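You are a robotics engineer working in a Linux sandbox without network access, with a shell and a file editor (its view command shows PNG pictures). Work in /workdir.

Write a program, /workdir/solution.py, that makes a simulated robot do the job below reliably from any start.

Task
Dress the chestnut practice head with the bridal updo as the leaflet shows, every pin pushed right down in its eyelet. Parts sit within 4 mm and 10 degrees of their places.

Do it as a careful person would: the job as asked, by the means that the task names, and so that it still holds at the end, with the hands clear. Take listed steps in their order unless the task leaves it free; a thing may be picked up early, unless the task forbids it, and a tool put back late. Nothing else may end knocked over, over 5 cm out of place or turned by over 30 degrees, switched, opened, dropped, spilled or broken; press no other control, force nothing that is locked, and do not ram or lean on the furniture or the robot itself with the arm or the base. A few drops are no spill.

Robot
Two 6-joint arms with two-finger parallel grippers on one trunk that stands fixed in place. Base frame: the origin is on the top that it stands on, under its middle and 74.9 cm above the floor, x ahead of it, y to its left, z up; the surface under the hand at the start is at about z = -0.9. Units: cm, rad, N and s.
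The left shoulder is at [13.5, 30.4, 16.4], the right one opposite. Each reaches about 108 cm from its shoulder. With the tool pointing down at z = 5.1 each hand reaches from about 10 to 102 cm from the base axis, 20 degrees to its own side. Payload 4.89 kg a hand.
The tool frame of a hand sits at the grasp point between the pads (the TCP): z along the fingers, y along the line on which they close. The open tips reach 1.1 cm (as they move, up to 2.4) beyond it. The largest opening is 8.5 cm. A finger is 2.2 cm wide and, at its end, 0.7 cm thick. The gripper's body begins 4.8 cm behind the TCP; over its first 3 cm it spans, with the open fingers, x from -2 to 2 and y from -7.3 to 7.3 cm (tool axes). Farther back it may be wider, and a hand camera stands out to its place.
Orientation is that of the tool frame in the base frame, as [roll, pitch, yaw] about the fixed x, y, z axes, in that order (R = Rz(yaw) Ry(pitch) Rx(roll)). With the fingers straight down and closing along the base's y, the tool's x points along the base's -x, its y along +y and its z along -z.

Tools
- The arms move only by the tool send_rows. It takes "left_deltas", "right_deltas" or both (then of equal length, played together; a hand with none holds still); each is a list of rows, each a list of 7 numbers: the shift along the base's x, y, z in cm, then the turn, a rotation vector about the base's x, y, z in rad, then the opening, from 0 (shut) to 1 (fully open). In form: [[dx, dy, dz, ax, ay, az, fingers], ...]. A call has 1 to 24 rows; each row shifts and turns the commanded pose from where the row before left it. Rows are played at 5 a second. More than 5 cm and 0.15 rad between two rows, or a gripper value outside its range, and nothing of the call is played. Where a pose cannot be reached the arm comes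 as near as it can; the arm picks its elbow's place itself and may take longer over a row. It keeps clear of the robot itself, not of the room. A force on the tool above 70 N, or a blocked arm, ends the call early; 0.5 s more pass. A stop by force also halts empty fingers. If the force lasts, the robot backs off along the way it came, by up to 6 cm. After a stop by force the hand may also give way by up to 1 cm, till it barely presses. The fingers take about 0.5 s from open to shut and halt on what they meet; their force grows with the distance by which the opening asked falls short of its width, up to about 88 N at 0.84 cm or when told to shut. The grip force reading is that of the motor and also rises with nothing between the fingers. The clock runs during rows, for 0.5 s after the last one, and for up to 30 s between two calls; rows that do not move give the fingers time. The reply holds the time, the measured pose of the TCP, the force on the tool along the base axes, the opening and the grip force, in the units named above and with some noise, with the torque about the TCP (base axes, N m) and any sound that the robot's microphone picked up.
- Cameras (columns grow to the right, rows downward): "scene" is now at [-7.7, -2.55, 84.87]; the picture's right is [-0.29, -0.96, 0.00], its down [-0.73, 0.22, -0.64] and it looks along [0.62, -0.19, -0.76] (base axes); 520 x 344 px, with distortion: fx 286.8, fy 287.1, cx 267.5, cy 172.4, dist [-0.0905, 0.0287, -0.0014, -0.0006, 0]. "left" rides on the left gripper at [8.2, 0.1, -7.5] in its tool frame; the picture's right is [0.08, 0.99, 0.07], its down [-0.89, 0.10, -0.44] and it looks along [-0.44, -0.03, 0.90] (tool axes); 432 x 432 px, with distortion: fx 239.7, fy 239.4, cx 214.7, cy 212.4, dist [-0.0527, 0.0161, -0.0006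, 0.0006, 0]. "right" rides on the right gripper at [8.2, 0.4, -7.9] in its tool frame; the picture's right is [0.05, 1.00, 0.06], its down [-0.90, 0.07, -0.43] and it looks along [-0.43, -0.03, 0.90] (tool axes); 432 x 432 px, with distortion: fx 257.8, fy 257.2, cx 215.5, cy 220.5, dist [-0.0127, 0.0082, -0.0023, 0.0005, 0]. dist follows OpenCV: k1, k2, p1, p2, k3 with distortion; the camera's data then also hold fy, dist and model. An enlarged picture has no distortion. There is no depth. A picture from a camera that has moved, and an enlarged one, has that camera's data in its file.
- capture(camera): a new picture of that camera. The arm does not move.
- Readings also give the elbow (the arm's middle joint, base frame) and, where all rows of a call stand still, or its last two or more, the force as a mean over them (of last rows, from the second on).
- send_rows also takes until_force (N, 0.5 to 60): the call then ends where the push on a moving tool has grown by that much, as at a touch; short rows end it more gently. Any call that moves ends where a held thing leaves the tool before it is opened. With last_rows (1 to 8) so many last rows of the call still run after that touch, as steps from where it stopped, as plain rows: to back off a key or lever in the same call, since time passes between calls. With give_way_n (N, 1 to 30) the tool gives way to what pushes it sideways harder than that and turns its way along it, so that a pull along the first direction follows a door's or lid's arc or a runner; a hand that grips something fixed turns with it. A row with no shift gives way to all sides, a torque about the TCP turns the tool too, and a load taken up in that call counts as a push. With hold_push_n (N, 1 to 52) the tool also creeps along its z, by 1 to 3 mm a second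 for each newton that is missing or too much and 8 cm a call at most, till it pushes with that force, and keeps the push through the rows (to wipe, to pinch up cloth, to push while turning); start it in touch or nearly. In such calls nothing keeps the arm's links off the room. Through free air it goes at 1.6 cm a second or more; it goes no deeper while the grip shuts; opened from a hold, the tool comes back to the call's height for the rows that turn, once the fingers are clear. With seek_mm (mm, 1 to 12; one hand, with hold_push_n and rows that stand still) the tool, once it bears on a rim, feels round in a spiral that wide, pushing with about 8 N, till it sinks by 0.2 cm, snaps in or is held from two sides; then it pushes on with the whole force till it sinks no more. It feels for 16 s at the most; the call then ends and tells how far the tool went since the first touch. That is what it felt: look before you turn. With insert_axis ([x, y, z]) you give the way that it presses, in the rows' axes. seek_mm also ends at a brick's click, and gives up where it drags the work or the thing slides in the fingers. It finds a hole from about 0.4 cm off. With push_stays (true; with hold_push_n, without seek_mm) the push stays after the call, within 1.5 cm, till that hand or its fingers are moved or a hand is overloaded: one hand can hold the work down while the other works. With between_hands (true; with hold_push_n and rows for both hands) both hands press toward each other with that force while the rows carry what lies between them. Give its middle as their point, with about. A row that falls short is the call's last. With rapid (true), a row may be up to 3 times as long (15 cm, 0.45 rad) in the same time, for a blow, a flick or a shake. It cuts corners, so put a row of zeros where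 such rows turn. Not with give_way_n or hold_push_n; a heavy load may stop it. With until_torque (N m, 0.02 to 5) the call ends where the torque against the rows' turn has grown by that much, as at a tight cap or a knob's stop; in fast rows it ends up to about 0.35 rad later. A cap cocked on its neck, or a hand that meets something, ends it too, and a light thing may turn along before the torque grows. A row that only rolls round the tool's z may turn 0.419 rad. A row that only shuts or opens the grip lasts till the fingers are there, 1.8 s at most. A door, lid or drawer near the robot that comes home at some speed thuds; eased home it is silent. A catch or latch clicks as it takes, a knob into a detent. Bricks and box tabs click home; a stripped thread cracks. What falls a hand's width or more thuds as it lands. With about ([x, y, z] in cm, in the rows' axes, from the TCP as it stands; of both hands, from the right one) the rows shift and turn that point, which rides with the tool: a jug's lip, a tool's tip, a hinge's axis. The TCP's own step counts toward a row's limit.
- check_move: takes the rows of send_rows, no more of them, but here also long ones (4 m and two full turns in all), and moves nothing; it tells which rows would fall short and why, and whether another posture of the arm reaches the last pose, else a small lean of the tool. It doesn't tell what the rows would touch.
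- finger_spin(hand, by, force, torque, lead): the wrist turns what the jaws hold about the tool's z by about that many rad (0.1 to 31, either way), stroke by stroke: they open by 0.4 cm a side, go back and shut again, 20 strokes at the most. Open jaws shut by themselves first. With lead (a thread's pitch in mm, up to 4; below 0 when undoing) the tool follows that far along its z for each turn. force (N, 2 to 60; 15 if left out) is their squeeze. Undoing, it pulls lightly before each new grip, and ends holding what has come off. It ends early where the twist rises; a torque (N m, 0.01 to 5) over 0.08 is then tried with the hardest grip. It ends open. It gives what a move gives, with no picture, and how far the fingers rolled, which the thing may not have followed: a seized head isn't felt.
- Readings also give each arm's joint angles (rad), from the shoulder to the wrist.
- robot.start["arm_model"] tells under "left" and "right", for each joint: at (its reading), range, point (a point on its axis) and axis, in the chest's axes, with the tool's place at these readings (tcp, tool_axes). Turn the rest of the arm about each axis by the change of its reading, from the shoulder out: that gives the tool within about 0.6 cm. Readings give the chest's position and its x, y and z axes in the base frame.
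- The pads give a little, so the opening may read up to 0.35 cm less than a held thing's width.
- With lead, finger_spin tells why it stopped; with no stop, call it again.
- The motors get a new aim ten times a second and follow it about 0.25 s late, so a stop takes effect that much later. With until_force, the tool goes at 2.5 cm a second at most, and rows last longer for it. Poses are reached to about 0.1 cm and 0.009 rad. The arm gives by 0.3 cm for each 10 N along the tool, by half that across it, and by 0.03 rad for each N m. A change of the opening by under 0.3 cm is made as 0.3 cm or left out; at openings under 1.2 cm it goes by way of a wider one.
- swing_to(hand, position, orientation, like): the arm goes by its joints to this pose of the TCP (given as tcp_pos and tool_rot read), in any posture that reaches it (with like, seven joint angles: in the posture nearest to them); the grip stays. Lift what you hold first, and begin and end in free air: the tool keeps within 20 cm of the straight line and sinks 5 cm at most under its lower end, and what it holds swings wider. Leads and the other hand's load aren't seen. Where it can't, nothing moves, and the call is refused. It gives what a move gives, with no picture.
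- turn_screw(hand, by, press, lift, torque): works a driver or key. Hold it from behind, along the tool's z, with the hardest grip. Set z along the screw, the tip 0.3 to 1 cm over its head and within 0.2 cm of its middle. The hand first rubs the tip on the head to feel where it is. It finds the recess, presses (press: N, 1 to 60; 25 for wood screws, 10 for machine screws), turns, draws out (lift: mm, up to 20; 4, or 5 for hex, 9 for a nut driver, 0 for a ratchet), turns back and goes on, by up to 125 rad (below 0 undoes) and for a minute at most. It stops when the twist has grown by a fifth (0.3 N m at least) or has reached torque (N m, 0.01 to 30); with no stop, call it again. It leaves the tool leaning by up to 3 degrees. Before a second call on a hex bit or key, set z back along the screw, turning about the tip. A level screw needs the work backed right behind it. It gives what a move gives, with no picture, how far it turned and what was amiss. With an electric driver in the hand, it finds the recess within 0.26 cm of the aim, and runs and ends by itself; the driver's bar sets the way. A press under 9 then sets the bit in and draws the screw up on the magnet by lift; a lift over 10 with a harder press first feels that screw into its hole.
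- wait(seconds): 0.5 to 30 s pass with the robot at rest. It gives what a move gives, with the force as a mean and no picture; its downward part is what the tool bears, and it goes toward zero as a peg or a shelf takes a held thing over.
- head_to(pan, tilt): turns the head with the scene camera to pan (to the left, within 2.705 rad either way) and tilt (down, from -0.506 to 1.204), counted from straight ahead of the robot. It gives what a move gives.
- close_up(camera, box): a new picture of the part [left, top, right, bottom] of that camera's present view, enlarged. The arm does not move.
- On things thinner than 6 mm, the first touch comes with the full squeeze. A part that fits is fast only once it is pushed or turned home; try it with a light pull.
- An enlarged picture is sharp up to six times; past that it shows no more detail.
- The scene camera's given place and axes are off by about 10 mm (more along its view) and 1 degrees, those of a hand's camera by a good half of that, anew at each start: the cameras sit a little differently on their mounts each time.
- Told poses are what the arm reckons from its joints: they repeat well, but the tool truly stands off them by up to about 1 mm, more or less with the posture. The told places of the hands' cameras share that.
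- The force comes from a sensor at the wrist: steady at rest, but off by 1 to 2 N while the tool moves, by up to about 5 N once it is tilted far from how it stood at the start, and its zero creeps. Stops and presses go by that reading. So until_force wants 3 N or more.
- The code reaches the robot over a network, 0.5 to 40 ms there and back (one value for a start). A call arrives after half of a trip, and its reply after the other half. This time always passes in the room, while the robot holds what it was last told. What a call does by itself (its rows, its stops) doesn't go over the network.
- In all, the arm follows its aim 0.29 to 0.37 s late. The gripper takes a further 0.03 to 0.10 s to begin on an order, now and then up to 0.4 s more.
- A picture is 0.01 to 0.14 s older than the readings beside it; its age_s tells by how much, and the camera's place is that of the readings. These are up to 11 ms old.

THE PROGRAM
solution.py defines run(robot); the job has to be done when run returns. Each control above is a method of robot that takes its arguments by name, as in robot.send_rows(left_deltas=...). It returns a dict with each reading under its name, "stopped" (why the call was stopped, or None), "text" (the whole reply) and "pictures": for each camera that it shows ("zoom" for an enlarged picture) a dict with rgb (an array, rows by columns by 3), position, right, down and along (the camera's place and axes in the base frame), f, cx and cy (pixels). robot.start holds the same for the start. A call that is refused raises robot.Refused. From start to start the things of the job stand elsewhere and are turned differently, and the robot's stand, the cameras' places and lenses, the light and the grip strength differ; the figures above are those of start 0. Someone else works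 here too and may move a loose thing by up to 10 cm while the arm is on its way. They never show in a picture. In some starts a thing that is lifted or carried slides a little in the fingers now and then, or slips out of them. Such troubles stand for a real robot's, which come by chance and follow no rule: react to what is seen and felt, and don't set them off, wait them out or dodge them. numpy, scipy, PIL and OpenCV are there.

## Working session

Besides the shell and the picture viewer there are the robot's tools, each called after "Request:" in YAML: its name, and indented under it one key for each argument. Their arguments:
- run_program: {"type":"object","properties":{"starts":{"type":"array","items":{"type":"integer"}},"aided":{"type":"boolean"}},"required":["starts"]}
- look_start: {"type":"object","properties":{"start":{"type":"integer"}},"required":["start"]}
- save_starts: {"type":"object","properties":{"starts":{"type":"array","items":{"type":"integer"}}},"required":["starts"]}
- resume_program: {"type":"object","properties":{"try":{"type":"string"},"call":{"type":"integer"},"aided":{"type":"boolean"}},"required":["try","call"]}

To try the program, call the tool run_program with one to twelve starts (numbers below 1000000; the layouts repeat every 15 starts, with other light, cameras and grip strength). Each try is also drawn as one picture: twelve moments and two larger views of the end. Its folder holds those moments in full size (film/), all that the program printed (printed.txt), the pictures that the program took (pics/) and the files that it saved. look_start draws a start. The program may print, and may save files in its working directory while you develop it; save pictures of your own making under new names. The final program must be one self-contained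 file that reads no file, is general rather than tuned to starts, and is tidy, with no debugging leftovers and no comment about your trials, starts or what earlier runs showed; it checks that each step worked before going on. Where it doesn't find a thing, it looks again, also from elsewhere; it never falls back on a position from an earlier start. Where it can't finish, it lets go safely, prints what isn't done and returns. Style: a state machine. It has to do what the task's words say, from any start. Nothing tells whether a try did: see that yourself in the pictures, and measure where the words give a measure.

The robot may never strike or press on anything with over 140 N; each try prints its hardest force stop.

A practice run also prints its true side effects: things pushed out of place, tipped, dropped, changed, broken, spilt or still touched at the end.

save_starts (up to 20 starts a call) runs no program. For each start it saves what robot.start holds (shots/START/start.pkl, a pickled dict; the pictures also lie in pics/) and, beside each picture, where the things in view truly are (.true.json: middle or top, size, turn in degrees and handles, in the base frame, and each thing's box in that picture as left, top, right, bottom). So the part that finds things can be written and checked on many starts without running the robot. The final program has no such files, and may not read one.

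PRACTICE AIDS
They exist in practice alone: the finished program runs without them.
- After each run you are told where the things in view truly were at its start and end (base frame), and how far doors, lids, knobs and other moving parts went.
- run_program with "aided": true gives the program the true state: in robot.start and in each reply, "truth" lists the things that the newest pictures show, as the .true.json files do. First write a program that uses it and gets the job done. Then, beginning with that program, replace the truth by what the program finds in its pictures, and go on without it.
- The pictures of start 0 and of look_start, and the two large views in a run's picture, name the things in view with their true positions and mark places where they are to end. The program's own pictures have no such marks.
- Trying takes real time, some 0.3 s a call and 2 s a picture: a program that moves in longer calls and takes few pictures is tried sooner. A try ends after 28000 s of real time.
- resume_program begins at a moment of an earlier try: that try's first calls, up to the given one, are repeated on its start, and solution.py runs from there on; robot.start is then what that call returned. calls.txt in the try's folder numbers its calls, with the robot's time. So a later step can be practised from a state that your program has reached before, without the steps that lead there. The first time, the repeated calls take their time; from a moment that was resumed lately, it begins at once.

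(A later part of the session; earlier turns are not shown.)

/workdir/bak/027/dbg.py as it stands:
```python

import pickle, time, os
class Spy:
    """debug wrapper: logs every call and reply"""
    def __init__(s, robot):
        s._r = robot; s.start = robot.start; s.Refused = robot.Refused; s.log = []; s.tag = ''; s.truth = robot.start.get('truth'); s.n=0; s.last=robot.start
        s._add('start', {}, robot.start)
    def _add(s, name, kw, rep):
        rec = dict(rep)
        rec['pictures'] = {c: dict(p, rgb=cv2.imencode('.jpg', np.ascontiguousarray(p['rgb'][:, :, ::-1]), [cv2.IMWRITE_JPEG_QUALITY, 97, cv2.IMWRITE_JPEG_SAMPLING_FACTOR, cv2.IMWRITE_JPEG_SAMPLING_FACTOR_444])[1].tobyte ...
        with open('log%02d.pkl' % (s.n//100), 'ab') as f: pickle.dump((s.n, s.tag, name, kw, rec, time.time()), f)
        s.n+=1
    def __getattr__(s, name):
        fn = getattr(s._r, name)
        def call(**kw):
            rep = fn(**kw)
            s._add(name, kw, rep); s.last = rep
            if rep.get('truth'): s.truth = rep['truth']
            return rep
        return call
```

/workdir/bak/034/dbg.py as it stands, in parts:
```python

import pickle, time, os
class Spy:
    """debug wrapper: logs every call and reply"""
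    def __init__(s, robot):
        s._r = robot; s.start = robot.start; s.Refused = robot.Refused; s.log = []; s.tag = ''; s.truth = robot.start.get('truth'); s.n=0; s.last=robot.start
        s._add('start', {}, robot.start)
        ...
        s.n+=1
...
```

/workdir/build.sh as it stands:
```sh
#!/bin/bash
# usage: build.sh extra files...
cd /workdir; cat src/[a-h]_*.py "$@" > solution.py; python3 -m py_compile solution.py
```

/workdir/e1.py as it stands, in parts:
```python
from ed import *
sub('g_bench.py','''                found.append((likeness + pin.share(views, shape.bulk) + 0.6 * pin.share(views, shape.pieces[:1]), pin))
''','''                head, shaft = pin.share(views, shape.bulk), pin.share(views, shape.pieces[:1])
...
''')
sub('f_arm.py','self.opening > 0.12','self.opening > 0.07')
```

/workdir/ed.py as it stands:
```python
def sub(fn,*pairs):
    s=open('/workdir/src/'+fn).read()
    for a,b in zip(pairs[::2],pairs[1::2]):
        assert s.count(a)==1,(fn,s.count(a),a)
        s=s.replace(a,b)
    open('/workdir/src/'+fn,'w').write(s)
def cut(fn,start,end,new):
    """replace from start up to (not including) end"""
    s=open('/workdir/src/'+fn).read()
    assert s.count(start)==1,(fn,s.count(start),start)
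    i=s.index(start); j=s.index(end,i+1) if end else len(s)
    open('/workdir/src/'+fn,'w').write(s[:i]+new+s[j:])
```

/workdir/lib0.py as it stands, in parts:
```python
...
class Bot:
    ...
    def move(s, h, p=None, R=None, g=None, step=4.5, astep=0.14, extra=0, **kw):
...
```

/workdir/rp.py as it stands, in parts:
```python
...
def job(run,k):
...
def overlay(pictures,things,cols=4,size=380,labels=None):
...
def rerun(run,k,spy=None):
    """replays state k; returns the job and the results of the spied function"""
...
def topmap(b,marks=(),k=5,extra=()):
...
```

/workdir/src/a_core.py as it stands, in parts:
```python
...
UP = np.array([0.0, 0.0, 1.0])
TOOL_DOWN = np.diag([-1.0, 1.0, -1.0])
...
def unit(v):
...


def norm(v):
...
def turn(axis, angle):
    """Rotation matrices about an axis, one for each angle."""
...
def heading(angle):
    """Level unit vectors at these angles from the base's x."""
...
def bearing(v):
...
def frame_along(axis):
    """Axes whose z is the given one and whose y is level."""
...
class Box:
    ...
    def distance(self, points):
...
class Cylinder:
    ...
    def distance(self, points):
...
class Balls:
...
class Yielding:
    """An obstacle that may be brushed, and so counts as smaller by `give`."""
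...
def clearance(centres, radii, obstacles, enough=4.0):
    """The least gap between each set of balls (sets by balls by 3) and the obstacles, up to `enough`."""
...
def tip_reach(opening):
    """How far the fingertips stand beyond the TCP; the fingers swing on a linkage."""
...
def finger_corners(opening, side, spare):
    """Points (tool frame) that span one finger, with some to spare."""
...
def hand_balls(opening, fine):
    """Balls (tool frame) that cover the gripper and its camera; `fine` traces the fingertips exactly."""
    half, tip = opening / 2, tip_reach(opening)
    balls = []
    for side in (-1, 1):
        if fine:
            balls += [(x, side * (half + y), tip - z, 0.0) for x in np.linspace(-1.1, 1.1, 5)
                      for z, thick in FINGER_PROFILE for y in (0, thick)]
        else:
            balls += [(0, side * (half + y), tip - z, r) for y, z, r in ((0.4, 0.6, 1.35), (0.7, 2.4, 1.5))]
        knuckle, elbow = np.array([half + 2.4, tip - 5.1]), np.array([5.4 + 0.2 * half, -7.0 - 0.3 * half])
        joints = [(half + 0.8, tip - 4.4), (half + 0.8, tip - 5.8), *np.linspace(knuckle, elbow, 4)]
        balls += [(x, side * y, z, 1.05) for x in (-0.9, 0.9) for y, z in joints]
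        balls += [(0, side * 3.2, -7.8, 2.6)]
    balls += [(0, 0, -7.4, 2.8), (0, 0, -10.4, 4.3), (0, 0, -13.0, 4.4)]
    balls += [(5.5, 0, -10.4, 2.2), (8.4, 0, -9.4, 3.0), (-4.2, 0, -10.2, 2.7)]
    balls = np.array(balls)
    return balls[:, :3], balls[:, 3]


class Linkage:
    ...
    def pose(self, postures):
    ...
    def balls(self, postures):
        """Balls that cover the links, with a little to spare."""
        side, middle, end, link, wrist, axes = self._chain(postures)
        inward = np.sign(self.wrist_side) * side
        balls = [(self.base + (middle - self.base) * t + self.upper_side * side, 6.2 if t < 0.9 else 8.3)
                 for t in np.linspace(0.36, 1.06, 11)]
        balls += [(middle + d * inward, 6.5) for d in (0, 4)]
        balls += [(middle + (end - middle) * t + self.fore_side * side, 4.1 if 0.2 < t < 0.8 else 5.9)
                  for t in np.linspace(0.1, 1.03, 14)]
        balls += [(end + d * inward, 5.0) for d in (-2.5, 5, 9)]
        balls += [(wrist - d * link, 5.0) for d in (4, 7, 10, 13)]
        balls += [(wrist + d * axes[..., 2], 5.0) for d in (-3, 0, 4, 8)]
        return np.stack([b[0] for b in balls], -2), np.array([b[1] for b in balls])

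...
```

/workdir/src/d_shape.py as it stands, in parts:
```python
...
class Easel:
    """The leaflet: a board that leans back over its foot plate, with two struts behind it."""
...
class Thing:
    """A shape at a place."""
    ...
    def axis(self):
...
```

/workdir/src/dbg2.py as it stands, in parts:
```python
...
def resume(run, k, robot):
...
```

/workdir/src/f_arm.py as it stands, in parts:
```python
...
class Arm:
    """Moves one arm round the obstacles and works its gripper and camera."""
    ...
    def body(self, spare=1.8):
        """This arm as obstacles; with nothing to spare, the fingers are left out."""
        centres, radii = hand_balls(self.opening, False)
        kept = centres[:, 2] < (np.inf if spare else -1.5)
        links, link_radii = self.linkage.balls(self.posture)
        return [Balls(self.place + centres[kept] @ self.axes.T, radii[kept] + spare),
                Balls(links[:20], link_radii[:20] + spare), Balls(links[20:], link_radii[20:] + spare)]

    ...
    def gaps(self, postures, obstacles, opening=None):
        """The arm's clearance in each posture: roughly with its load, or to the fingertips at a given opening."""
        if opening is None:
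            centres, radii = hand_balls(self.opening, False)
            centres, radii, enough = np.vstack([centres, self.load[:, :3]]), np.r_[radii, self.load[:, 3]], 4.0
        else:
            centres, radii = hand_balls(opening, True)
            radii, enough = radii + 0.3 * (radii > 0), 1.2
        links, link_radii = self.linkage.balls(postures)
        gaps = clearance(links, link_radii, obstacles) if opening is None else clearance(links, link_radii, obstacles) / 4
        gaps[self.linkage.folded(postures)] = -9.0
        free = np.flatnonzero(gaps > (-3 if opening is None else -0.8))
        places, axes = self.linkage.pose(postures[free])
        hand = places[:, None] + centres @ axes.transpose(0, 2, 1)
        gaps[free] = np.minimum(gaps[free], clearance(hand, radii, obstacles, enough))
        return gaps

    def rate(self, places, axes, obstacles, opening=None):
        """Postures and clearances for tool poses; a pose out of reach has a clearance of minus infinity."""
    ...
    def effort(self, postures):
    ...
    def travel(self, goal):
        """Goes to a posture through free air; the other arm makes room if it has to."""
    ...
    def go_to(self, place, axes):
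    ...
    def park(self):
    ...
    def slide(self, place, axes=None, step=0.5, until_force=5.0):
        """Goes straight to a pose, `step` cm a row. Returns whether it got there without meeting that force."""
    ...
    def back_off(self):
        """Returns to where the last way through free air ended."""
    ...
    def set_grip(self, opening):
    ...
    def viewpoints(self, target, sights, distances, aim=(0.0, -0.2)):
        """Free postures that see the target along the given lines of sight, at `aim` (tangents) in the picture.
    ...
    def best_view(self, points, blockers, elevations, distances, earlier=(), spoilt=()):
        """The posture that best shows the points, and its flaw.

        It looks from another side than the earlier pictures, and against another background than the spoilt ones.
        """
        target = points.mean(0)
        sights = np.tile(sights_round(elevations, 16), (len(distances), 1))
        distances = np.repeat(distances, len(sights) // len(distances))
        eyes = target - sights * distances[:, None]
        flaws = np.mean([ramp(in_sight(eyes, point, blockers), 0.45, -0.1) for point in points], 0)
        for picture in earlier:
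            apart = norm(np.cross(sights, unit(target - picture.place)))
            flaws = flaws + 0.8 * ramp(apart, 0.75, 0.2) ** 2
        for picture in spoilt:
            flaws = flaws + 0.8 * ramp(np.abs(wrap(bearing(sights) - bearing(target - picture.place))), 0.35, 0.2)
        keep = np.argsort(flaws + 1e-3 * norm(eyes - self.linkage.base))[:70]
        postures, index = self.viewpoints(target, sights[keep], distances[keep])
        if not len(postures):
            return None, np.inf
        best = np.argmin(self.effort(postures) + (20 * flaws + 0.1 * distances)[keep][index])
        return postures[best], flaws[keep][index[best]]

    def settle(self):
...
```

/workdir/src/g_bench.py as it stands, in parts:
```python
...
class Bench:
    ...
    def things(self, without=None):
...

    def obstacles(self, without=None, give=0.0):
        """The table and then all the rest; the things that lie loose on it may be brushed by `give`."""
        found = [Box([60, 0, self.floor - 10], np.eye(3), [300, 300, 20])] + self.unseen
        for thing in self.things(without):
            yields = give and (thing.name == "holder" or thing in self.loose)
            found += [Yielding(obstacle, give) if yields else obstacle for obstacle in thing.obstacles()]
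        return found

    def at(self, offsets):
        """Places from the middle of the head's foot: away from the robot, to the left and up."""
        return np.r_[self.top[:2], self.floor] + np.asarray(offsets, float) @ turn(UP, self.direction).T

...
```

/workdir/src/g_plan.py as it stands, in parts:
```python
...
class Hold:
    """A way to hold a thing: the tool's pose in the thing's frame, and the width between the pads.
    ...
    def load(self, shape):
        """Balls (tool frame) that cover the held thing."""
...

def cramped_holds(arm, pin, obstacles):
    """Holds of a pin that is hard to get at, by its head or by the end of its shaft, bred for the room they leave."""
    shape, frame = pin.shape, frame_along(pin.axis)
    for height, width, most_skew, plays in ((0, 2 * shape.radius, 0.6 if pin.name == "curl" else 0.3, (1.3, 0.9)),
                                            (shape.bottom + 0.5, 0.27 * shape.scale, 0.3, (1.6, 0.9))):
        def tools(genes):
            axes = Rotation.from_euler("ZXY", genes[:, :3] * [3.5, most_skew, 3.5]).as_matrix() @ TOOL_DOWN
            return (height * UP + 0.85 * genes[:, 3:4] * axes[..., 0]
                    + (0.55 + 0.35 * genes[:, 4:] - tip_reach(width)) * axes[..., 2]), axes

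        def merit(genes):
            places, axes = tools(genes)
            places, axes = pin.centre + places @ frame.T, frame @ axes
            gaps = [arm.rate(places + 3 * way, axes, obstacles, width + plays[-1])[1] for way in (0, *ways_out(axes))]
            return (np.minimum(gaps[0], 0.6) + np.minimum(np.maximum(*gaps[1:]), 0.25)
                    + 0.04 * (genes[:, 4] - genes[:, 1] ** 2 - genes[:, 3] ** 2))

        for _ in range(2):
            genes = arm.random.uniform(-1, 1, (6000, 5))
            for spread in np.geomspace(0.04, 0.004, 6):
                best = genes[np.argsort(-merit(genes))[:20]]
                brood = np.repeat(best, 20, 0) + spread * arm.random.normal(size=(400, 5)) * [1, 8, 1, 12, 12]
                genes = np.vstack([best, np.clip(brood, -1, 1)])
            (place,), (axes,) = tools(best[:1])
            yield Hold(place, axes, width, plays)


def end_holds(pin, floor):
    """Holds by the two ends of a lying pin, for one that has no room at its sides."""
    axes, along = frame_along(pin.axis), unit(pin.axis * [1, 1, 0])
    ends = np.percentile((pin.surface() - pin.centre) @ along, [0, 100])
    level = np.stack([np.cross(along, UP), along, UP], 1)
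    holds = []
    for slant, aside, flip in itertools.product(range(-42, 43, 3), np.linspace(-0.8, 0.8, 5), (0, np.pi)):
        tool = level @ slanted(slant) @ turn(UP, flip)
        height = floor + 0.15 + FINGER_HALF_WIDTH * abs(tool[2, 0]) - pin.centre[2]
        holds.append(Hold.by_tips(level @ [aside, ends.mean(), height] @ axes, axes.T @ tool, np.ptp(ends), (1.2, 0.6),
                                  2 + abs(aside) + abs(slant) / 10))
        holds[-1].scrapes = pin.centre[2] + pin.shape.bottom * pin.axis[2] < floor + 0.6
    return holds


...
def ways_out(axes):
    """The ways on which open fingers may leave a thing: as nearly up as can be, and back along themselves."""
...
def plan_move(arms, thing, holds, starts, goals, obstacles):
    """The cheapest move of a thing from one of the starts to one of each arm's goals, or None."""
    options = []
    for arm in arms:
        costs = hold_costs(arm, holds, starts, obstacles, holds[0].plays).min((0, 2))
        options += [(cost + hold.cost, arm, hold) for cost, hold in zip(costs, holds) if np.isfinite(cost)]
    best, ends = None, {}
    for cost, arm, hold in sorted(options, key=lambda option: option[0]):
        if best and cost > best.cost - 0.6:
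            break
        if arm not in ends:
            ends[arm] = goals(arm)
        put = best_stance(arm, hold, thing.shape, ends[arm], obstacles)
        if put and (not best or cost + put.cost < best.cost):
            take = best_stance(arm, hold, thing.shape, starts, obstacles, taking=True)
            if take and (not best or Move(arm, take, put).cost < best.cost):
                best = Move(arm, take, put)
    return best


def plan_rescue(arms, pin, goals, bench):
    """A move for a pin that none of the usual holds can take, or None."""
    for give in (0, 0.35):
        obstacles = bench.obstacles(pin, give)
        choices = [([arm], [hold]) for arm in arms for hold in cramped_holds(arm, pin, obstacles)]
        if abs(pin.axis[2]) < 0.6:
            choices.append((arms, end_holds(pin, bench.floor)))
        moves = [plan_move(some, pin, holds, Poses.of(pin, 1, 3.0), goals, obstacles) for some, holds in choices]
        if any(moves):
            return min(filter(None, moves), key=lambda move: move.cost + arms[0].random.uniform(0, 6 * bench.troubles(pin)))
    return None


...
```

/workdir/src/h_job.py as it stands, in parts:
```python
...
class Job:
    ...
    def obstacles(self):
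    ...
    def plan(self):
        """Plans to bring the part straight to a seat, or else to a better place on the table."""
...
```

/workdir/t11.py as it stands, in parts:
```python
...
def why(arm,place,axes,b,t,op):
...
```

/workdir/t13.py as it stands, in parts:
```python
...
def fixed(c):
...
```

```bash
cd /workdir && cp src/x.py src/x6.py && cat > src/x.py <<'E'
def which(robot):
    import glob
    for f in glob.glob('/workdir/shots/*/start.pkl'):
        s=pickle.load(open(f,'rb'))
        if norm(np.array(s['pictures']['scene']['position'])-robot.start['pictures']['scene']['position'])<.02 and abs(s['pictures']['left']['f']-robot.start['pictures']['left']['f'])<.01: return int(f.split('/')[3])
def run(robot):
    n=which(robot); job=resume(f'034_{n}',3,robot); b=job.bench; R=job.robot
    w,p,y={29:(41.2,[30.53,-36.35,0],.1),31:(42.9,[44.98,-32.39,-.03],8.8),26:(43.9,[51.71,-33.22,-.17],6.1)}[n]
    leaf=b.fittings[0]=Thing(Easel(w),p,turn(UP,np.radians(y)))
    for a in job.arms: a.park()
    arm=job.arms[1]; out=[]
    for swing in (-.5,-.3,-.1,.1,.3):
        sh=np.arange(0.1,1.5,0.005); Q=np.stack([swing+0*sh,sh,1.5-sh*.9,0*sh+2.6,0*sh,0*sh],1)
        L,r=arm.linkage.balls(Q); g=clearance(L,r,leaf.obstacles()); k=np.argmax(g<0.8)
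        go=arm.gaps(Q,b.obstacles(leaf))
        if not k or k+40>=len(Q) or go[k+10]<0.5: print('skip',swing); continue
        arm.travel(Q[k-12])
        for i in range(k,k+40):
            if go[i]<0: print('other'); break
            p,A=arm.linkage.pose(Q[i]); arm.slide(p,A)
            if 'leant' in R.last['text'] or arm.stopped:
                print(arm.posture[:3],'gap %.2f'%clearance(arm.linkage.balls(arm.posture[None])[0],r,leaf.obstacles())[0],'ball',(clearance(L[i][:,None],np.zeros(1),leaf.obstacles(),20)-r).argmin(),[l[:22] for l in R.last['text'].split('\n') if 'leant' in l]); out.append(arm.posture); break
        arm.slide(*arm.linkage.pose(Q[k-14]))
    arm.park(); arm=job.arms[0]; arm.set_grip(3.5); rng=np.random.default_rng(n); H=b.head.obstacles(); c,r=hand_balls(3.5,True); touches=[]
    while len(touches)<26:
        N=3000; d=heading(rng.uniform(0,6.3,N)); A=Rotation.from_rotvec(rng.normal(size=(N,3))*[.4,.4,0]).as_matrix()@turn(UP,rng.uniform(0,6.3,N))@TOOL_DOWN
        P=b.at((0,0,0))+d*rng.uniform(8,19,(N,1))+UP*rng.uniform(3,8,(N,1))
        hand=P[:,None]+c@A.transpose(0,2,1); g=clearance(hand,r,H); Q,g2=arm.rate(P-2.5*d,A,b.obstacles(b.head)); _,g3=arm.rate(P+2*d,A,b.obstacles())
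        L,lr=arm.linkage.balls(Q); ok=np.flatnonzero((abs(g-.9)<.2)&(g2>.5)&(g3>1)&(clearance(L,lr,H)>.5))
        if not len(ok): continue
        i=ok[0]
        try: arm.go_to(P[i]+2*d[i],A[i])
        except Setback as e: print(e); continue
        arm.slide(P[i],A[i]); free=arm.slide(P[i]-2.8*d[i],A[i],.1,3)
        gg=H[0].distance(arm.place+c@arm.axes.T)-r; at=arm.place+c[gg.argmin()]@arm.axes.T-b.at((0,0,0))
        print('free' if free else 'hit ',c[gg.argmin()].round(1),'gap %.2f'%gg.min(),'bearing %.0f h %.1f'%(np.degrees(bearing(at)-b.direction),at[2]),'F %.0f'%norm(arm.force),'leant' in R.last['text'] or '')
        touches.append((free,arm.place,arm.axes,arm.force,R.last['left_torque'])); arm.back_off()
    pickle.dump((out,touches),open('touch.pkl','wb'))
E
./build.sh src/dbg.py src/dbg2.py src/x.py; grep -n "^\[3\]" runs/034_start{29,31,26}/trace.txt
```

```text
runs/034_start29/trace.txt:4:[3] inspect n=112 t=None cpu=0.2 bun [ 55.8  -18.13   1.74] [0. 0. 1.]
runs/034_start31/trace.txt:4:[3] inspect n=120 t=None cpu=0.2 bun [ 66.02 -17.78   1.7 ] [0. 0. 1.]
runs/034_start26/trace.txt:4:[3] inspect n=113 t=None cpu=0.2 bun [ 69.1  -18.01   1.64] [0. 0. 1.]
```

Request:
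run_program:
  starts: [29,31,26]
  aided: true

```text
start 29: the program ran to its end; ended at 560 s after 281 calls; force stops 0; side effects: none; picture: runs/035_start29/film.png
truly, at the start (base frame, cm): hair bun middle [55.8, -18.1, 1.7], turned 41.0 degrees; plait ring middle [47.0, 11.4, 1.1], turned 84.0 degrees; pin curl middle [55.0, -38.3, 1.3], turned 66.0 degrees; pin curl middle [60.4, -32.0, 1.3], turned -4.0 degrees; pin curl middle [67.0, -49.7, 1.3], turned 84.0 degrees; pin curl middle [81.6, -45.9, 1.3], turned 153.0 degrees; pin curl middle [82.1, -20.3, 1.3], turned -61.0 degrees; pearl pin middle [79.4, 14.9, 3.3], turned 102.0 degrees; blossom pin middle [74.5, 15.5, 3.1], turned 1.0 degrees; pearl pin middle [80.0, 19.8, 3.3], turned 35.0 degrees; blossom pin middle [75.1, 20.4, 3.1], turned 132.0 degrees; pearl pin middle [80.5, 24.6, 3.3], turned 173.0 degrees; blossom pin middle [75.7, 25.2, 3.1], turned -157.0 degrees; pearl pin middle [81.1, 29.5, 3.3], turned -62.0 degrees; blossom pin middle [76.3, 30.1, 3.1], turned 156.0 degrees; rose pin middle [70.6, -20.1, 0.9], turned -2.0 degrees
truly, at the end (base frame, cm): hair bun middle [55.8, -18.1, 1.7], turned 41.0 degrees; plait ring middle [47.0, 11.4, 1.1], turned 84.0 degrees; pin curl middle [55.0, -38.3, 1.3], turned 66.0 degrees; pin curl middle [60.4, -32.0, 1.3], turned -4.0 degrees; pin curl middle [67.0, -49.7, 1.3], turned 84.0 degrees; pin curl middle [81.6, -45.9, 1.3], turned 153.0 degrees; pin curl middle [82.1, -20.3, 1.3], turned -61.0 degrees; pearl pin middle [79.4, 14.9, 3.3], turned 102.0 degrees; blossom pin middle [74.5, 15.5, 3.1], turned 1.0 degrees; pearl pin middle [80.0, 19.8, 3.3], turned 35.0 degrees; blossom pin middle [75.1, 20.4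, 3.1], turned 132.0 degrees; pearl pin middle [80.5, 24.6, 3.3], turned 173.0 degrees; blossom pin middle [75.7, 25.2, 3.1], turned -157.0 degrees; pearl pin middle [81.1, 29.5, 3.3], turned -62.0 degrees; blossom pin middle [76.3, 30.1, 3.1], turned 156.0 degrees; rose pin middle [70.6, -20.1, 0.9], turned -2.0 degrees
[-0.5   0.72  0.85] gap -1.96 ball 0 ['the right upper arm le']
[-0.3   0.79  0.79] gap -1.96 ball 1 ['the right upper arm le']
[-0.1   0.87  0.71] gap -1.73 ball 2 ['the right upper arm le']
[0.1  0.94 0.65] gap -1.67 ball 2 ['the right upper arm le']
[0.3  1.03 0.57] gap -1.63 ball 4 ['the right upper arm le']
hit  [-0.9  4.7 -4.4] gap -0.30 bearing -178 h 13.1 F 1 
free [ 8.4  0.  -9.4] gap -1.23 bearing -149 h 14.5 F 1 
free [ 8.4  0.  -9.4] gap -1.53 bearing 78 h 15.3 F 1 
free [ 8.4  0.  -9.4] gap -1.15 bearing 160 h 12.6 F 2 
hit  [-0.9 -4.2 -2.8] gap -0.68 bearing 164 h 9.2 F 1 
hit  [ -4.2   0.  -10.2] gap -1.04 bearing 102 h 16.0 F 2 
free [ 8.4  0.  -9.4] gap -1.28 bearing 79 h 17.1 F 2 
hit  [ -4.2   0.  -10.2] gap -0.97 bearing -178 h 15.7 F 0 
hit  [-0.9  4.2 -2.8] gap -0.57 bearing 141 h 10.5 F 3 
hit  [ -4.2   0.  -10.2] gap -1.02 bearing -174 h 14.6 F 3 
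hit  [-0.9 -5.8 -7.5] gap -0.52 bearing -168 h 13.8 F 2 
hit  [-0.9  4.7 -4.4] gap -0.23 bearing -159 h 13.5 F 1 
hit  [-0.9 -5.2 -5.9] gap -0.18 bearing 163 h 12.8 F 1 
hit  [1.1 2.8 1.7] gap -0.60 bearing 64 h 8.6 F 3 
hit  [ 8.4  0.  -9.4] gap -1.61 bearing 41 h 17.3 F 2 
hit  [ -4.2   0.  -10.2] gap -0.40 bearing 142 h 14.7 F 1 
hit  [ -4.2   0.  -10.2] gap -0.98 bearing -156 h 16.7 F 1 
hit  [-0.9 -4.2 -2.8] gap -1.00 bearing 76 h 9.0 F 3 
hit  [-0.9  5.8 -7.5] gap -0.50 bearing 128 h 13.1 F 1 
hit  [-0.9  5.8 -7.5] gap -0.38 bearing 109 h 12.5 F 2 
free [ 8.4  0.  -9.4] gap -1.44 bearing 50 h 19.9 F 3 
hit  [ -4.2   0.  -10.2] gap -1.29 bearing -173 h 14.0 F 2 
hit  [ 0.9  4.7 -4.4] gap -0.38 bearing 164 h 12.6 F 2 
hit  [ 0.9 -5.2 -5.9] gap -0.34 bearing 167 h 12.9 F 1 
free [ 8.4  0.  -9.4] gap -1.81 bearing 164 h 16.2 F 2 
hit  [ -4.2   0.  -10.2] gap -0.51 bearing -153 h 15.7 F 1

start 31: the program ran to its end; ended at 473 s after 197 calls; force stops 0; side effects: none; picture: runs/035_start31/film.png
truly, at the start (base frame, cm): hair bun middle [65.9, -17.7, 1.6], turned 49.0 degrees; plait ring middle [69.9, 15.0, 1.0], turned 133.0 degrees; pin curl middle [74.9, -32.1, 1.1], turned -118.0 degrees; pin curl middle [73.2, -28.6, 1.1], turned 158.0 degrees; pin curl middle [93.3, -8.6, 1.1], turned -96.0 degrees; pin curl middle [87.7, -17.4, 1.1], turned -47.0 degrees; pin curl middle [75.6, -38.7, 1.1], turned -177.0 degrees; pearl pin middle [89.4, 28.0, 3.2], turned 69.0 degrees; blossom pin middle [84.6, 27.3, 3.0], turned -77.0 degrees; pearl pin middle [88.7, 32.9, 3.2], turned 47.0 degrees; blossom pin middle [83.9, 32.2, 3.0], turned 32.0 degrees; pearl pin middle [88.0, 37.7, 3.2], turned -142.0 degrees; blossom pin middle [80.6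, 37.7, 3.0], turned 71.0 degrees; rose pin middle [67.8, -34.3, 0.7], turned 83.0 degrees; leaflet middle [44.9, -32.3, 13.4], turned 99.0 degrees
truly, at the end (base frame, cm): hair bun middle [63.2, -8.6, 1.6], turned 64.0 degrees; plait ring middle [69.9, 15.0, 1.0], turned 133.0 degrees; pin curl middle [74.9, -32.1, 1.1], turned -118.0 degrees; pin curl middle [73.2, -28.6, 1.1], turned 158.0 degrees; pin curl middle [75.6, -38.7, 1.1], turned -177.0 degrees; pearl pin middle [89.4, 28.0, 3.2], turned 69.0 degrees; blossom pin middle [84.6, 27.3, 3.0], turned -77.0 degrees; blossom pin middle [83.9, 32.2, 3.0], turned 32.0 degrees; rose pin middle [67.8, -34.3, 0.7], turned 83.0 degrees; pin holder middle [86.0, 34.9, 1.6], turned 98.0 degrees
[-0.5   1.1   0.51] gap -1.20 ball 8 ['the right upper arm le']
[-0.3   1.1   0.51] gap -1.50 ball 6 ['the right upper arm le']
[-0.1   1.1   0.51] gap -1.27 ball 6 ['the right upper arm le']
[0.1  1.08 0.52] gap -0.85 ball 8 ['the right upper arm le']
[0.3  1.09 0.51] gap -0.65 ball 8 ['the right upper arm le']
free [ -4.2   0.  -10.2] gap -1.36 bearing 57 h 12.2 F 1 
hit  [ -4.2   0.  -10.2] gap -1.30 bearing -160 h 16.9 F 1 
hit  [ 0.9  5.2 -5.9] gap -0.17 bearing 135 h 13.5 F 1 
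hit  [ 0.9 -4.7 -4.4] gap -0.30 bearing 96 h 12.6 F 2 
hit  [ -4.2   0.  -10.2] gap -0.21 bearing -173 h 16.1 F 2 
hit  [ 0.9 -4.2 -2.8] gap -0.55 bearing 93 h 10.0 F 1 
hit  [ 0.9 -5.2 -5.9] gap -0.32 bearing 138 h 13.2 F 1 
hit  [ 0.9 -4.2 -2.8] gap -0.30 bearing 172 h 12.1 F 2 
hit  [ -4.2   0.  -10.2] gap -1.01 bearing 88 h 16.0 F 1 
hit  [ -4.2   0.  -10.2] gap -0.20 bearing -175 h 14.5 F 1 
hit  [ 0.9  4.2 -2.8] gap -0.35 bearing -172 h 11.8 F 3 
free [ 8.4  0.  -9.4] gap -1.40 bearing 137 h 17.6 F 1 
free [ 8.4  0.  -9.4] gap -1.65 bearing 175 h 18.9 F 2 
hit  [-0.9  4.2 -2.8] gap -0.80 bearing -154 h 9.2 F 3 
hit  [-0.9 -5.8 -7.5] gap -0.23 bearing 112 h 13.3 F 1 
hit  [-0.9  5.8 -7.5] gap -0.30 bearing -162 h 12.5 F 1 
hit  [-0.9  4.2 -2.8] gap -0.72 bearing 161 h 8.8 F 4 
hit  [-0.9  4.2 -2.8] gap -0.73 bearing 80 h 10.6 F 2 
hit  [ -4.2   0.  -10.2] gap -0.55 bearing -179 h 17.3 F 1 
hit  [-0.9  4.7 -4.4] gap -0.34 bearing 126 h 13.2 F 2 
hit  [-1.1  2.4  2.3] gap -0.77 bearing 33 h 7.0 F 1 
hit  [ -4.2   0.  -10.2] gap -0.81 bearing -137 h 16.6 F 1 
hit  [ -4.2   0.  -10.2] gap -0.68 bearing -156 h 16.3 F 1 
hit  [ -4.2   0.  -10.2] gap -1.08 bearing 104 h 17.2 F 1 
free [ 8.4  0.  -9.4] gap -1.46 bearing -162 h 18.3 F 1 
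hit  [ -4.2   0.  -10.2] gap -0.84 bearing 74 h 15.8 F 1

start 26: the program ran to its end; ended at 404 s after 154 calls; force stops 0; side effects: none; picture: runs/035_start26/film.png
truly, at the start (base frame, cm): hair bun middle [69.2, -18.0, 1.6], turned -18.0 degrees; plait ring middle [63.4, 18.7, 1.0], turned 104.0 degrees; pin curl middle [65.0, -31.2, 1.2], turned 147.0 degrees; pin curl middle [81.2, -5.9, 1.2], turned -8.0 degrees; pin curl middle [89.8, -32.0, 2.1], turned -7.0 degrees; pin curl middle [90.7, -17.9, 1.9], turned 134.0 degrees; pin curl middle [68.5, -3.3, 2.1], turned 21.0 degrees; pearl pin middle [88.0, 35.2, 3.3], turned 24.0 degrees; blossom pin middle [82.9, 34.7, 3.1], turned 32.0 degrees; pearl pin middle [87.6, 40.3, 3.3], turned 160.0 degrees; blossom pin middle [82.5, 39.8, 3.1], turned -17.0 degrees; blossom pin middle [79.9, 55.3, 0.5], turned 147.0 degrees; rose pin middle [75.2, -37.9, 0.7], turned -142.0 degrees; leaflet middle [51.7, -33.2, 13.7], turned 96.0 degrees
truly, at the end (base frame, cm): hair bun middle [69.2, -18.0, 1.6], turned -18.0 degrees; plait ring middle [63.4, 18.7, 1.0], turned 104.0 degrees; pin curl middle [65.0, -31.2, 1.2], turned 147.0 degrees; pin curl middle [81.2, -5.9, 1.2], turned -8.0 degrees; pin curl middle [89.8, -32.0, 2.1], turned -7.0 degrees; pin curl middle [68.5, -3.3, 2.1], turned 21.0 degrees; pearl pin middle [88.0, 35.2, 3.3], turned 24.0 degrees; blossom pin middle [82.9, 34.7, 3.1], turned 32.0 degrees; pearl pin middle [87.6, 40.3, 3.3], turned 160.0 degrees; blossom pin middle [82.5, 39.8, 3.1], turned -17.0 degrees; blossom pin middle [79.9, 55.3, 0.5], turned 147.0 degrees; rose pin middle [75.2, -37.9, 0.7], turned -142.0 degrees; pin holder middle [84.8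, 42.6, 1.6], turned 95.0 degrees; pin holder middle [84.1, -20.2, 1.6], turned 108.0 degrees
[-0.5   1.08  0.53] gap 0.41 ball 8 ['the right upper arm le']
[-0.3   1.07  0.54] gap 0.18 ball 8 ['the right upper arm le']
[-0.1   1.08  0.53] gap 0.13 ball 8 ['the right upper arm le']
[0.1  1.11 0.49] gap -0.31 ball 9 ['the right upper arm le']
[0.3  1.16 0.46] gap -0.71 ball 10 ['the right forearm lean']
hit  [1.1 3.1 1.2] gap -0.52 bearing 127 h 9.4 F 2 
hit  [ -4.2   0.  -10.2] gap -1.46 bearing 69 h 15.2 F 1 
hit  [ -4.2   0.  -10.2] gap -0.56 bearing 56 h 15.1 F 2 
hit  [-0.9 -5.8 -7.5] gap -0.54 bearing -135 h 11.6 F 2 
hit  [ 0.9  5.2 -5.9] gap -0.23 bearing 87 h 14.6 F 1 
hit  [-0.9 -5.8 -7.5] gap -0.43 bearing 168 h 14.3 F 1 
free [ 8.4  0.  -9.4] gap -1.42 bearing 174 h 17.1 F 2 
hit  [ -4.2   0.  -10.2] gap -1.20 bearing 112 h 16.9 F 1 
hit  [-0.9 -5.8 -7.5] gap -0.39 bearing 152 h 14.5 F 1 
hit  [1.1 2.8 1.7] gap -0.33 bearing 85 h 8.4 F 3 
free [ 8.4  0.  -9.4] gap -1.72 bearing 99 h 18.8 F 0 
hit  [ -4.2   0.  -10.2] gap -0.62 bearing -181 h 16.3 F 1 
hit  [-0.9  2.6 -2.1] gap -0.82 bearing -123 h 10.0 F 2 
hit  [ 0.9 -4.7 -4.4] gap -0.29 bearing 36 h 12.3 F 3 
hit  [-0.9 -5.8 -7.5] gap -0.35 bearing 87 h 12.9 F 0 
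hit  [-0.9  5.8 -7.5] gap -0.54 bearing 138 h 12.4 F 1 
hit  [-0.9  5.8 -7.5] gap -0.13 bearing -155 h 15.0 F 2 
hit  [ -4.2   0.  -10.2] gap -1.12 bearing -141 h 15.4 F 2 
hit  [ 0.9 -5.2 -5.9] gap -0.37 bearing 22 h 12.8 F 2 
hit  [ 0.9  4.7 -4.4] gap -0.32 bearing -117 h 13.4 F 2 
hit  [ -4.2   0.  -10.2] gap -0.90 bearing 80 h 16.8 F 2 
hit  [ -4.2   0.  -10.2] gap -0.83 bearing 61 h 18.5 F 2 
hit  [ 0.9  4.2 -2.8] gap -0.50 bearing 151 h 10.2 F 1 
hit  [-0.9  5.8 -7.5] gap -0.44 bearing -179 h 14.6 F 1 
hit  [ -4.2   0.  -10.2] gap -0.40 bearing 141 h 15.1 F 2 
hit  [-0.9 -5.8 -7.5] gap -0.43 bearing 169 h 14.0 F 1
```

```bash
cd /workdir
cat > t.py <<'E'
from rp import *
j=job('034_25',122); t=j.part; h=j.move.take.hold; k=j.move.take
print('pin in tool frame: tip',(t.centre+t.shape.bottom*t.axis-k.place)@k.axes,'axis',t.axis@k.axes,'tipreach',tip_reach(.27))
V=list(j.views); f=Arm.close_up
def cu(s,*a): p=f(s,*a); V.append(p); return p
Arm.close_up=cu
try: j.next()
except Setback as e: print(e)
overlay(V,[t],3,400)
E
python t.py
```

```text
pin in tool frame: tip [ 0.81 -0.11  1.97] axis [-0.86  0.23  0.45] tipreach 2.4010012321773
the fingers missed the curl
```

View /workdir/tmp/a.png

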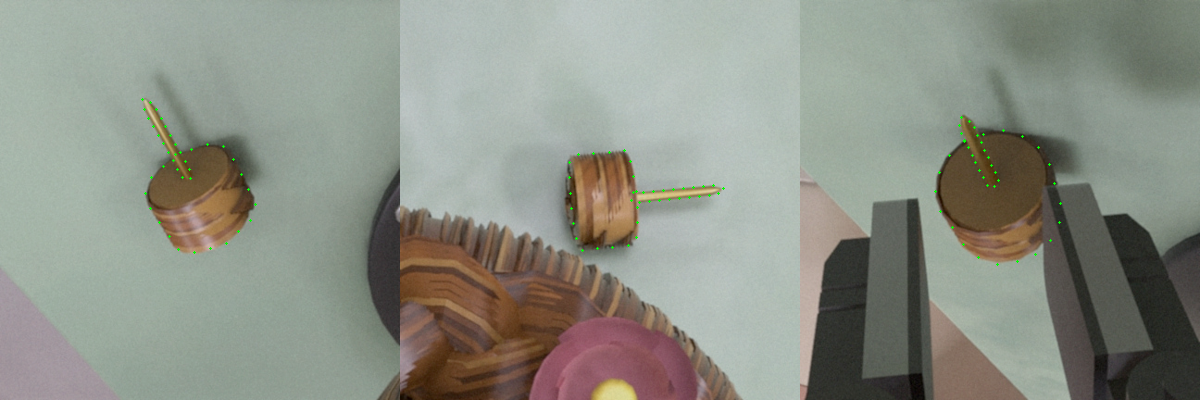

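```bash
cd /workdir && python - <<'E'
from ed import *
sub('a_core.py','''        balls = [(self.base + (middle - self.base) * t + self.upper_side * side, 6.2 if t < 0.9 else 8.3)
                 for t in np.linspace(0.36, 1.06, 11)]
''','''        upper, elbow = unit(middle - self.base), middle + self.upper_side * side
        balls = [(elbow - d * upper, 5.2) for d in np.linspace(6, 30, 10)] + [(elbow + d * upper, 8.3) for d in (-0.5, 2.5)]
        balls += [(elbow - 4 * upper + 5.7 * (np.cos(a) * np.cross(side, upper) + np.sin(a) * side), 3.0)
                  for a in np.linspace(-1, 1, 5)]
''','(8.4, 0, -9.4, 3.0)','(8.4, 0, -9.4, 2.3)')
sub('f_arm.py','''                Balls(links[:20], link_radii[:20] + spare), Balls(links[20:], link_radii[20:] + spare)]''','''                *map(Balls, np.array_split(links, 2), np.array_split(link_radii + spare, 2))]''',
'''        gaps = clearance(links, link_radii, obstacles) if opening is None else clearance(links, link_radii, obstacles) / 4
''','''        gaps = clearance(links, link_radii, obstacles) / (1 if opening is None else 4)
''')
cut('g_bench.py','    def obstacles(self, without','    def at(self','''    def obstacles(self, without=None, give=0.0):
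        """The table and then all the rest; all but the table, the leaflet and the updo may be brushed by `give`."""
        found = [Box([60, 0, self.floor - 10], np.eye(3), [300, 300, 20])] + self.unseen
        for thing in self.things(without):
            yields = give and thing.name != "leaflet" and thing not in self.worn
            found += [Yielding(obstacle, give) if yields else obstacle for obstacle in thing.obstacles()]
        return found

''')
cut('g_plan.py','def cramped_holds','def end_holds','''def cramped_hold(arm, pin, obstacles, by_shaft):
    """A hold of a pin that is hard to get at, by its head or by the end of its shaft, bred for the room it leaves."""
    shape, frame = pin.shape, frame_along(pin.axis)
    if by_shaft:
        height, width, most_skew, most_aside, plays = shape.bottom + 0.6, 0.27 * shape.scale, 0.2, 0.7, (1.6, 1.0)
    else:
        height, width, most_skew, most_aside, plays = 0, 2 * shape.radius, 0.5 if pin.name == "curl" else 0.3, 0.8, (1.3, 0.9)

    def tools(genes):
        axes = Rotation.from_euler("ZXY", genes[:, :3] * [3.5, most_skew, 3.5]).as_matrix() @ TOOL_DOWN
        return (height * UP + most_aside * genes[:, 3:4] * axes[..., 0]
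                + (0.6 + 0.3 * genes[:, 4:] - tip_reach(width)) * axes[..., 2]), axes

    def merit(genes):
        places, axes = tools(genes)
        # Shutting on the shaft, the pads must not nip the head: that would shoot the pin away.
        pads = (places[:, 2:] + axes[:, 2] @ finger_corners(width, 1, 0)[:16].T).max(1)
        nips = by_shaft & (pads > shape.collar - 0.25)
        places, axes = pin.centre + places @ frame.T, frame @ axes
        gaps = [arm.rate(places + 3 * way, axes, obstacles, width + plays[-1])[1] for way in (0, *ways_out(axes))]
        return np.where(nips, -np.inf, np.minimum(gaps[0], 0.6) + np.minimum(np.maximum(*gaps[1:]), 0.25)
                        + 0.04 * (genes[:, 4] - genes[:, 1] ** 2 - genes[:, 3] ** 2))

    genes = arm.random.uniform(-1, 1, (6000, 5))
    for spread in np.geomspace(0.04, 0.004, 6):
        best = genes[np.argsort(-merit(genes))[:20]]
        brood = np.repeat(best, 20, 0) + spread * arm.random.normal(size=(400, 5)) * [1, 8, 1, 12, 12]
        genes = np.vstack([best, np.clip(brood, -1, 1)])
    (place,), (axes,) = tools(best[:1])
    return Hold(place, axes, width, plays, 4 * by_shaft if np.isfinite(merit(best[:1])) else np.inf)


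''')
sub('g_plan.py','''        choices = [([arm], [hold]) for arm in arms for hold in cramped_holds(arm, pin, obstacles)]''','''        choices = [([arm], [cramped_hold(arm, pin, obstacles, by_shaft)]) for arm in arms for by_shaft in (False, True) * 2]''',
'''if np.isfinite(cost)]
    best, ends''','''if np.isfinite(cost + hold.cost)]
    best, ends''')
sub('f_arm.py','''        keep = np.argsort(flaws + 1e-3 * norm(eyes - self.linkage.base))[:70]
        postures, index = self.viewpoints(target, sights[keep], distances[keep])
        if not len(postures):
            return None, np.inf
        best = np.argmin(self.effort(postures) + (20 * flaws + 0.1 * distances)[keep][index])
        return postures[best], flaws[keep][index[best]]
''','''        postures, index = self.viewpoints(target, sights, distances)
        if not len(postures):
            return None, np.inf
        best = np.argmin(self.effort(postures) + (20 * flaws + 0.1 * distances)[index])
        return postures[best], flaws[index[best]]
''')
E
cat > t.py <<'E'
from t13 import *
for n,(w,p,y) in {29:(41.2,[30.53,-36.35,0],.1),31:(42.9,[44.98,-32.39,-.03],8.8),26:(43.9,[51.71,-33.22,-.17],6.1)}.items():
    j=job(f'034_{n}',3); leaf=Thing(Easel(w),p,turn(UP,np.radians(y))); Q=np.array(pickle.load(open(f'runs/035_start{n}/touch.pkl','rb'))[0])
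    print(n,clearance(*j.arms[1].linkage.balls(Q),leaf.obstacles()))
for c in C:
    j=fixed(c); t0=time.time()
    try: j.plan(); m=j.move; print(c,m.arm.hand,'w%.1f cost %.1f'%(m.take.hold.width,m.cost),why(m.arm,m.take.place,m.take.axes,j.bench,j.part,m.take.opening)[:200],'%.0fs'%(time.time()-t0))
    except Setback as e: print(c,e)
f=Arm.best_view
def bv(s,*a): r=f(s,*a); print('  ',s.hand,r[0],'%.2f'%r[1],'pt',a[0][0],'tool z',s.partner.axes[:,2]); return r
Arm.best_view=bv
for c in [('034_18',111),('034_19',119),('034_24',68),('034_26',157),('034_27',131),('034_29',87)]:
    print(c)
    try: print(rerun(*c)[0].result)
    except Exception as e: print(repr(e))
E
python t.py
```

```text
29 [-0.94 -0.99 -0.87 -0.7  -0.77]
31 [-0.57 -0.46 -0.29  0.21 -1.07]
26 [ 0.11 -0.11 -0.15 -0.31 -0.71]
('034_19', 163) right w0.3 cost 6.6 q=[ 0.27  1.07  0.96  2.58  0.29 -0.79] z=[ 0.4   0.41 -0.82] head hand[-0.9   4.84 -5.75] 0.48; leaflet link20 1.73 3s
('034_29', 134) right w0.3 cost 8.2 q=[-0.15  0.76  1.41  2.34 -0.16  1.9 ] z=[ 0.14 -0.18 -0.97] floor hand[ 1.1  -1.34  2.42] 0.51; leaflet link7 0.80; holder hand[-0.9  -1.44 -1.98] 0.20 2s
('034_31', 117) right w0.3 cost 9.5 q=[ 0.13  1.04  0.96  2.36  0.31 -2.81] z=[ 0.28  0.35 -0.89] floor hand[-1.1   1.64  2.41] 0.11; head hand[ -4.2   0.  -10.2] 0.29; leaflet link14 0.85 3s
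('034_25', 121) left w2.5 cost 4.8 q=[ 0.04  1.33  0.42  1.07 -0.93 -0.81] z=[-0.34 -0.82 -0.46] floor hand[-1.1  -2.6   2.27] 0.22; head hand[ 0.9   4.79 -4.41] 0.13 3s
('034_18', 111)
   left [ 0.01  0.78  0.7   1.09 -0.99  1.47] 0.17 pt [ 77.25 -10.01  22.76] tool z [ 0.45 -0.62 -0.64]
   left [-0.02  0.74  0.71  1.3  -0.89  2.83] 0.69 pt [ 77.25 -10.01  22.76] tool z [ 0.45 -0.62 -0.64]
the left arm fell short
('034_19', 119)
   right [ 0.16  0.62  1.38  2.73  0.98 -1.9 ] 0.20 pt [81.76 15.86 24.01] tool z [ 0.41  0.29 -0.86]
the right arm fell short
('034_24', 68)
   right [ 0.93  0.97  1.07  3.22 -0.89 -2.63] 0.12 pt [79.26 23.53 22.7 ] tool z [ 0.01 -0.   -1.  ]
   right [ 0.19  0.96  0.59  1.53  1.17 -2.5 ] 0.07 pt [79.26 23.53 22.7 ] tool z [ 0.01 -0.   -1.  ]
the right arm fell short
('034_26', 157)
   left [ 0.22  0.59  1.3   1.82 -1.24 -0.42] 0.00 pt [82.44  6.27 26.14] tool z [ 0.65 -0.42 -0.63]
   left [ 0.19  0.85  0.66  0.71 -1.09 -2.28] 0.01 pt [82.44  6.27 26.14] tool z [ 0.65 -0.42 -0.63]
   left [ 0.17  0.85  0.6   0.87 -0.99 -1.73] 0.79 pt [82.44  6.27 26.14] tool z [ 0.65 -0.42 -0.63]
the left arm fell short
('034_27', 131)
   left [ 0.11  0.31  1.47  1.83 -1.02  0.79] 0.00 pt [77.09 -5.11 25.14] tool z [ 0.6  -0.48 -0.64]
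   left [ 0.06  0.62  1.21  1.57 -1.22 -2.83] 0.01 pt [77.09 -5.11 25.14] tool z [ 0.6  -0.48 -0.64]
   left [ 0.13  0.31  2.01  3.24 -1.19 -1.14] 0.39 pt [77.09 -5.11 25.14] tool z [ 0.6  -0.48 -0.64]
the left arm fell short
('034_29', 87)
   left [ 0.08  0.61  1.14  0.96 -1.19 -2.19] 0.00 pt [73.4  -4.33 25.35] tool z [ 0.78 -0.34 -0.53]
   left [ 0.07  0.45  1.59  2.31 -1.15 -0.66] 0.01 pt [73.4  -4.33 25.35] tool z [ 0.78 -0.34 -0.53]
   left [ 0.02  0.37  1.94  3.32 -0.92 -1.1 ] 0.35 pt [73.4  -4.33 25.35] tool z [ 0.78 -0.34 -0.53]
   left [ 0.02  0.5   0.89  1.22 -0.81 -2.66] 0.44 pt [73.4  -4.33 25.35] tool z [ 0.78 -0.34 -0.53]
the left arm was stopped: stopped in row 11 (right hand): the held thing left the tool; the commanded pose is now the measured one
```

```bash
cd /workdir && python - <<'E'
from ed import *
sub('a_core.py','4 * upper + 5.7 *','4 * upper + 5.9 *')
E
sed -n '/^\[6[1-7]\]/p' runs/034_start18/trace.txt | cut -c1-150;  sed -n '/^\[8[1-7]\]/p;/^\[17[3-9]\]/p' runs/034_start21/trace.txt | cut -c1-150; sed -n '/^\[6[7-9]\]/p;/^\[7[0-8]\]/p' runs/034_start26/trace.txt | cut -c1-150; cat t6.py
```

```text
[61] press n=528 t=853.3 cpu=0.1 proud -0.23
[62] inspect n=532 t=None cpu=0.3 blossom [80.83 17.09  3.88] [ 0.03 -0.1   0.99]
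[63] plan n=538 t=None cpu=0.4 left direct=True cost 2.1 slant 20
[64] pick n=538 t=873.8 cpu=0.0 w 1.79 of 1.87 gf 41.3
[65] carry n=547 t=878.3 cpu=0.0 
[66] align n=548 t=None cpu=0.3 
[67] recover n=554 t=888.0 cpu=0.0 
[81] press n=658 t=1084.8 cpu=0.0 proud 0.06
[82] inspect n=662 t=None cpu=0.3 blossom [79.05 41.72  3.87] [ 0.11 -0.07  0.99]
[83] plan n=668 t=None cpu=0.3 left direct=True cost 1.6 slant 10
[84] pick n=668 t=1111.9 cpu=0.0 w 2.08 of 2.16 gf 52.9
[85] carry n=678 t=1116.8 cpu=0.0 
[86] align n=679 t=None cpu=0.2 
[87] recover n=685 t=1124.8 cpu=0.0 
[173] press n=1204 t=1996.0 cpu=0.0 proud -0.21
[174] inspect n=1209 t=None cpu=0.4 rose [ 89.72 -20.03   6.5 ] [ 0.06 -0.02  1.  ]
[175] plan n=1215 t=None cpu=0.6 right direct=True cost 2.3 slant 20
[176] pick n=1215 t=2018.9 cpu=0.0 w 3.2 of 3.20 gf 53.2
[177] carry n=1224 t=2023.5 cpu=0.0 
[178] align n=1225 t=None cpu=0.4 
[179] recover n=1231 t=2032.9 cpu=0.0 
[67] lower n=508 t=854.2 cpu=0.0 
[68] press n=514 t=862.7 cpu=0.1 proud -0.10
[69] inspect n=518 t=None cpu=0.3 blossom [82.86 34.62  4.22] [ 0.1  -0.05  0.99]
[70] plan n=524 t=None cpu=0.3 left direct=True cost 1.4 slant 10
[71] pick n=524 t=884.4 cpu=0.0 w 2.11 of 2.16 gf 30.2
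[72] carry n=533 t=897.5 cpu=0.0 
[73] align n=536 t=928.3 cpu=1.0 
[74] align n=549 t=960.5 cpu=0.7 
[75] align n=564 t=981.2 cpu=0.6 
[76] align n=578 t=1009.2 cpu=0.6 
[77] align n=593 t=1040.9 cpu=0.7 
[78] recover n=609 t=1042.0 cpu=0.0 
from rp import *
import sys
from multiprocessing import Pool
C=pickle.load(open(f'tmp/held{sys.argv[1]}.pkl','rb'))
tip=lambda t:t.centre+t.shape.bottom*t.axis
def one(i):
    run,k,ok,exp,views,sq,old,seat=C[i]
    exp.shape=old.shape=kit(exp.shape.scale)[exp.name]
    t=fit_held_pin(exp,views,sq)
    return t.centre,t.axes,np.array([t.share([v],t.shape.pieces[:1]) for v in views]),t.share(views,t.shape.pieces[:-1])
if __name__=='__main__':
    R=Pool(2).map(one,range(len(C))); ims=[];lab=[]
    for (run,k,ok,exp,views,sq,old,seat),(c,a,sh,s2) in zip(C,R):
        exp.shape=old.shape=kit(exp.shape.scale)[exp.name]; t=Thing(exp.shape,c,a); d=tip(t)-tip(old)
        if not ok or norm(d[:2])>.08 or sh.max()<.4: print(run,k,ok,exp.name,'new-old',d,'new-exp',tip(t)-tip(exp),sh,round(s2,2))
        if f'{run[4:]}:{k}' in sys.argv[2:]:
            ims+=[draw(v,[t],330) for v in views]; lab+=[f'{run} {k}']*len(views)
    if ims: mont(ims,5,'tmp/a.png',(330,330),lab)
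```

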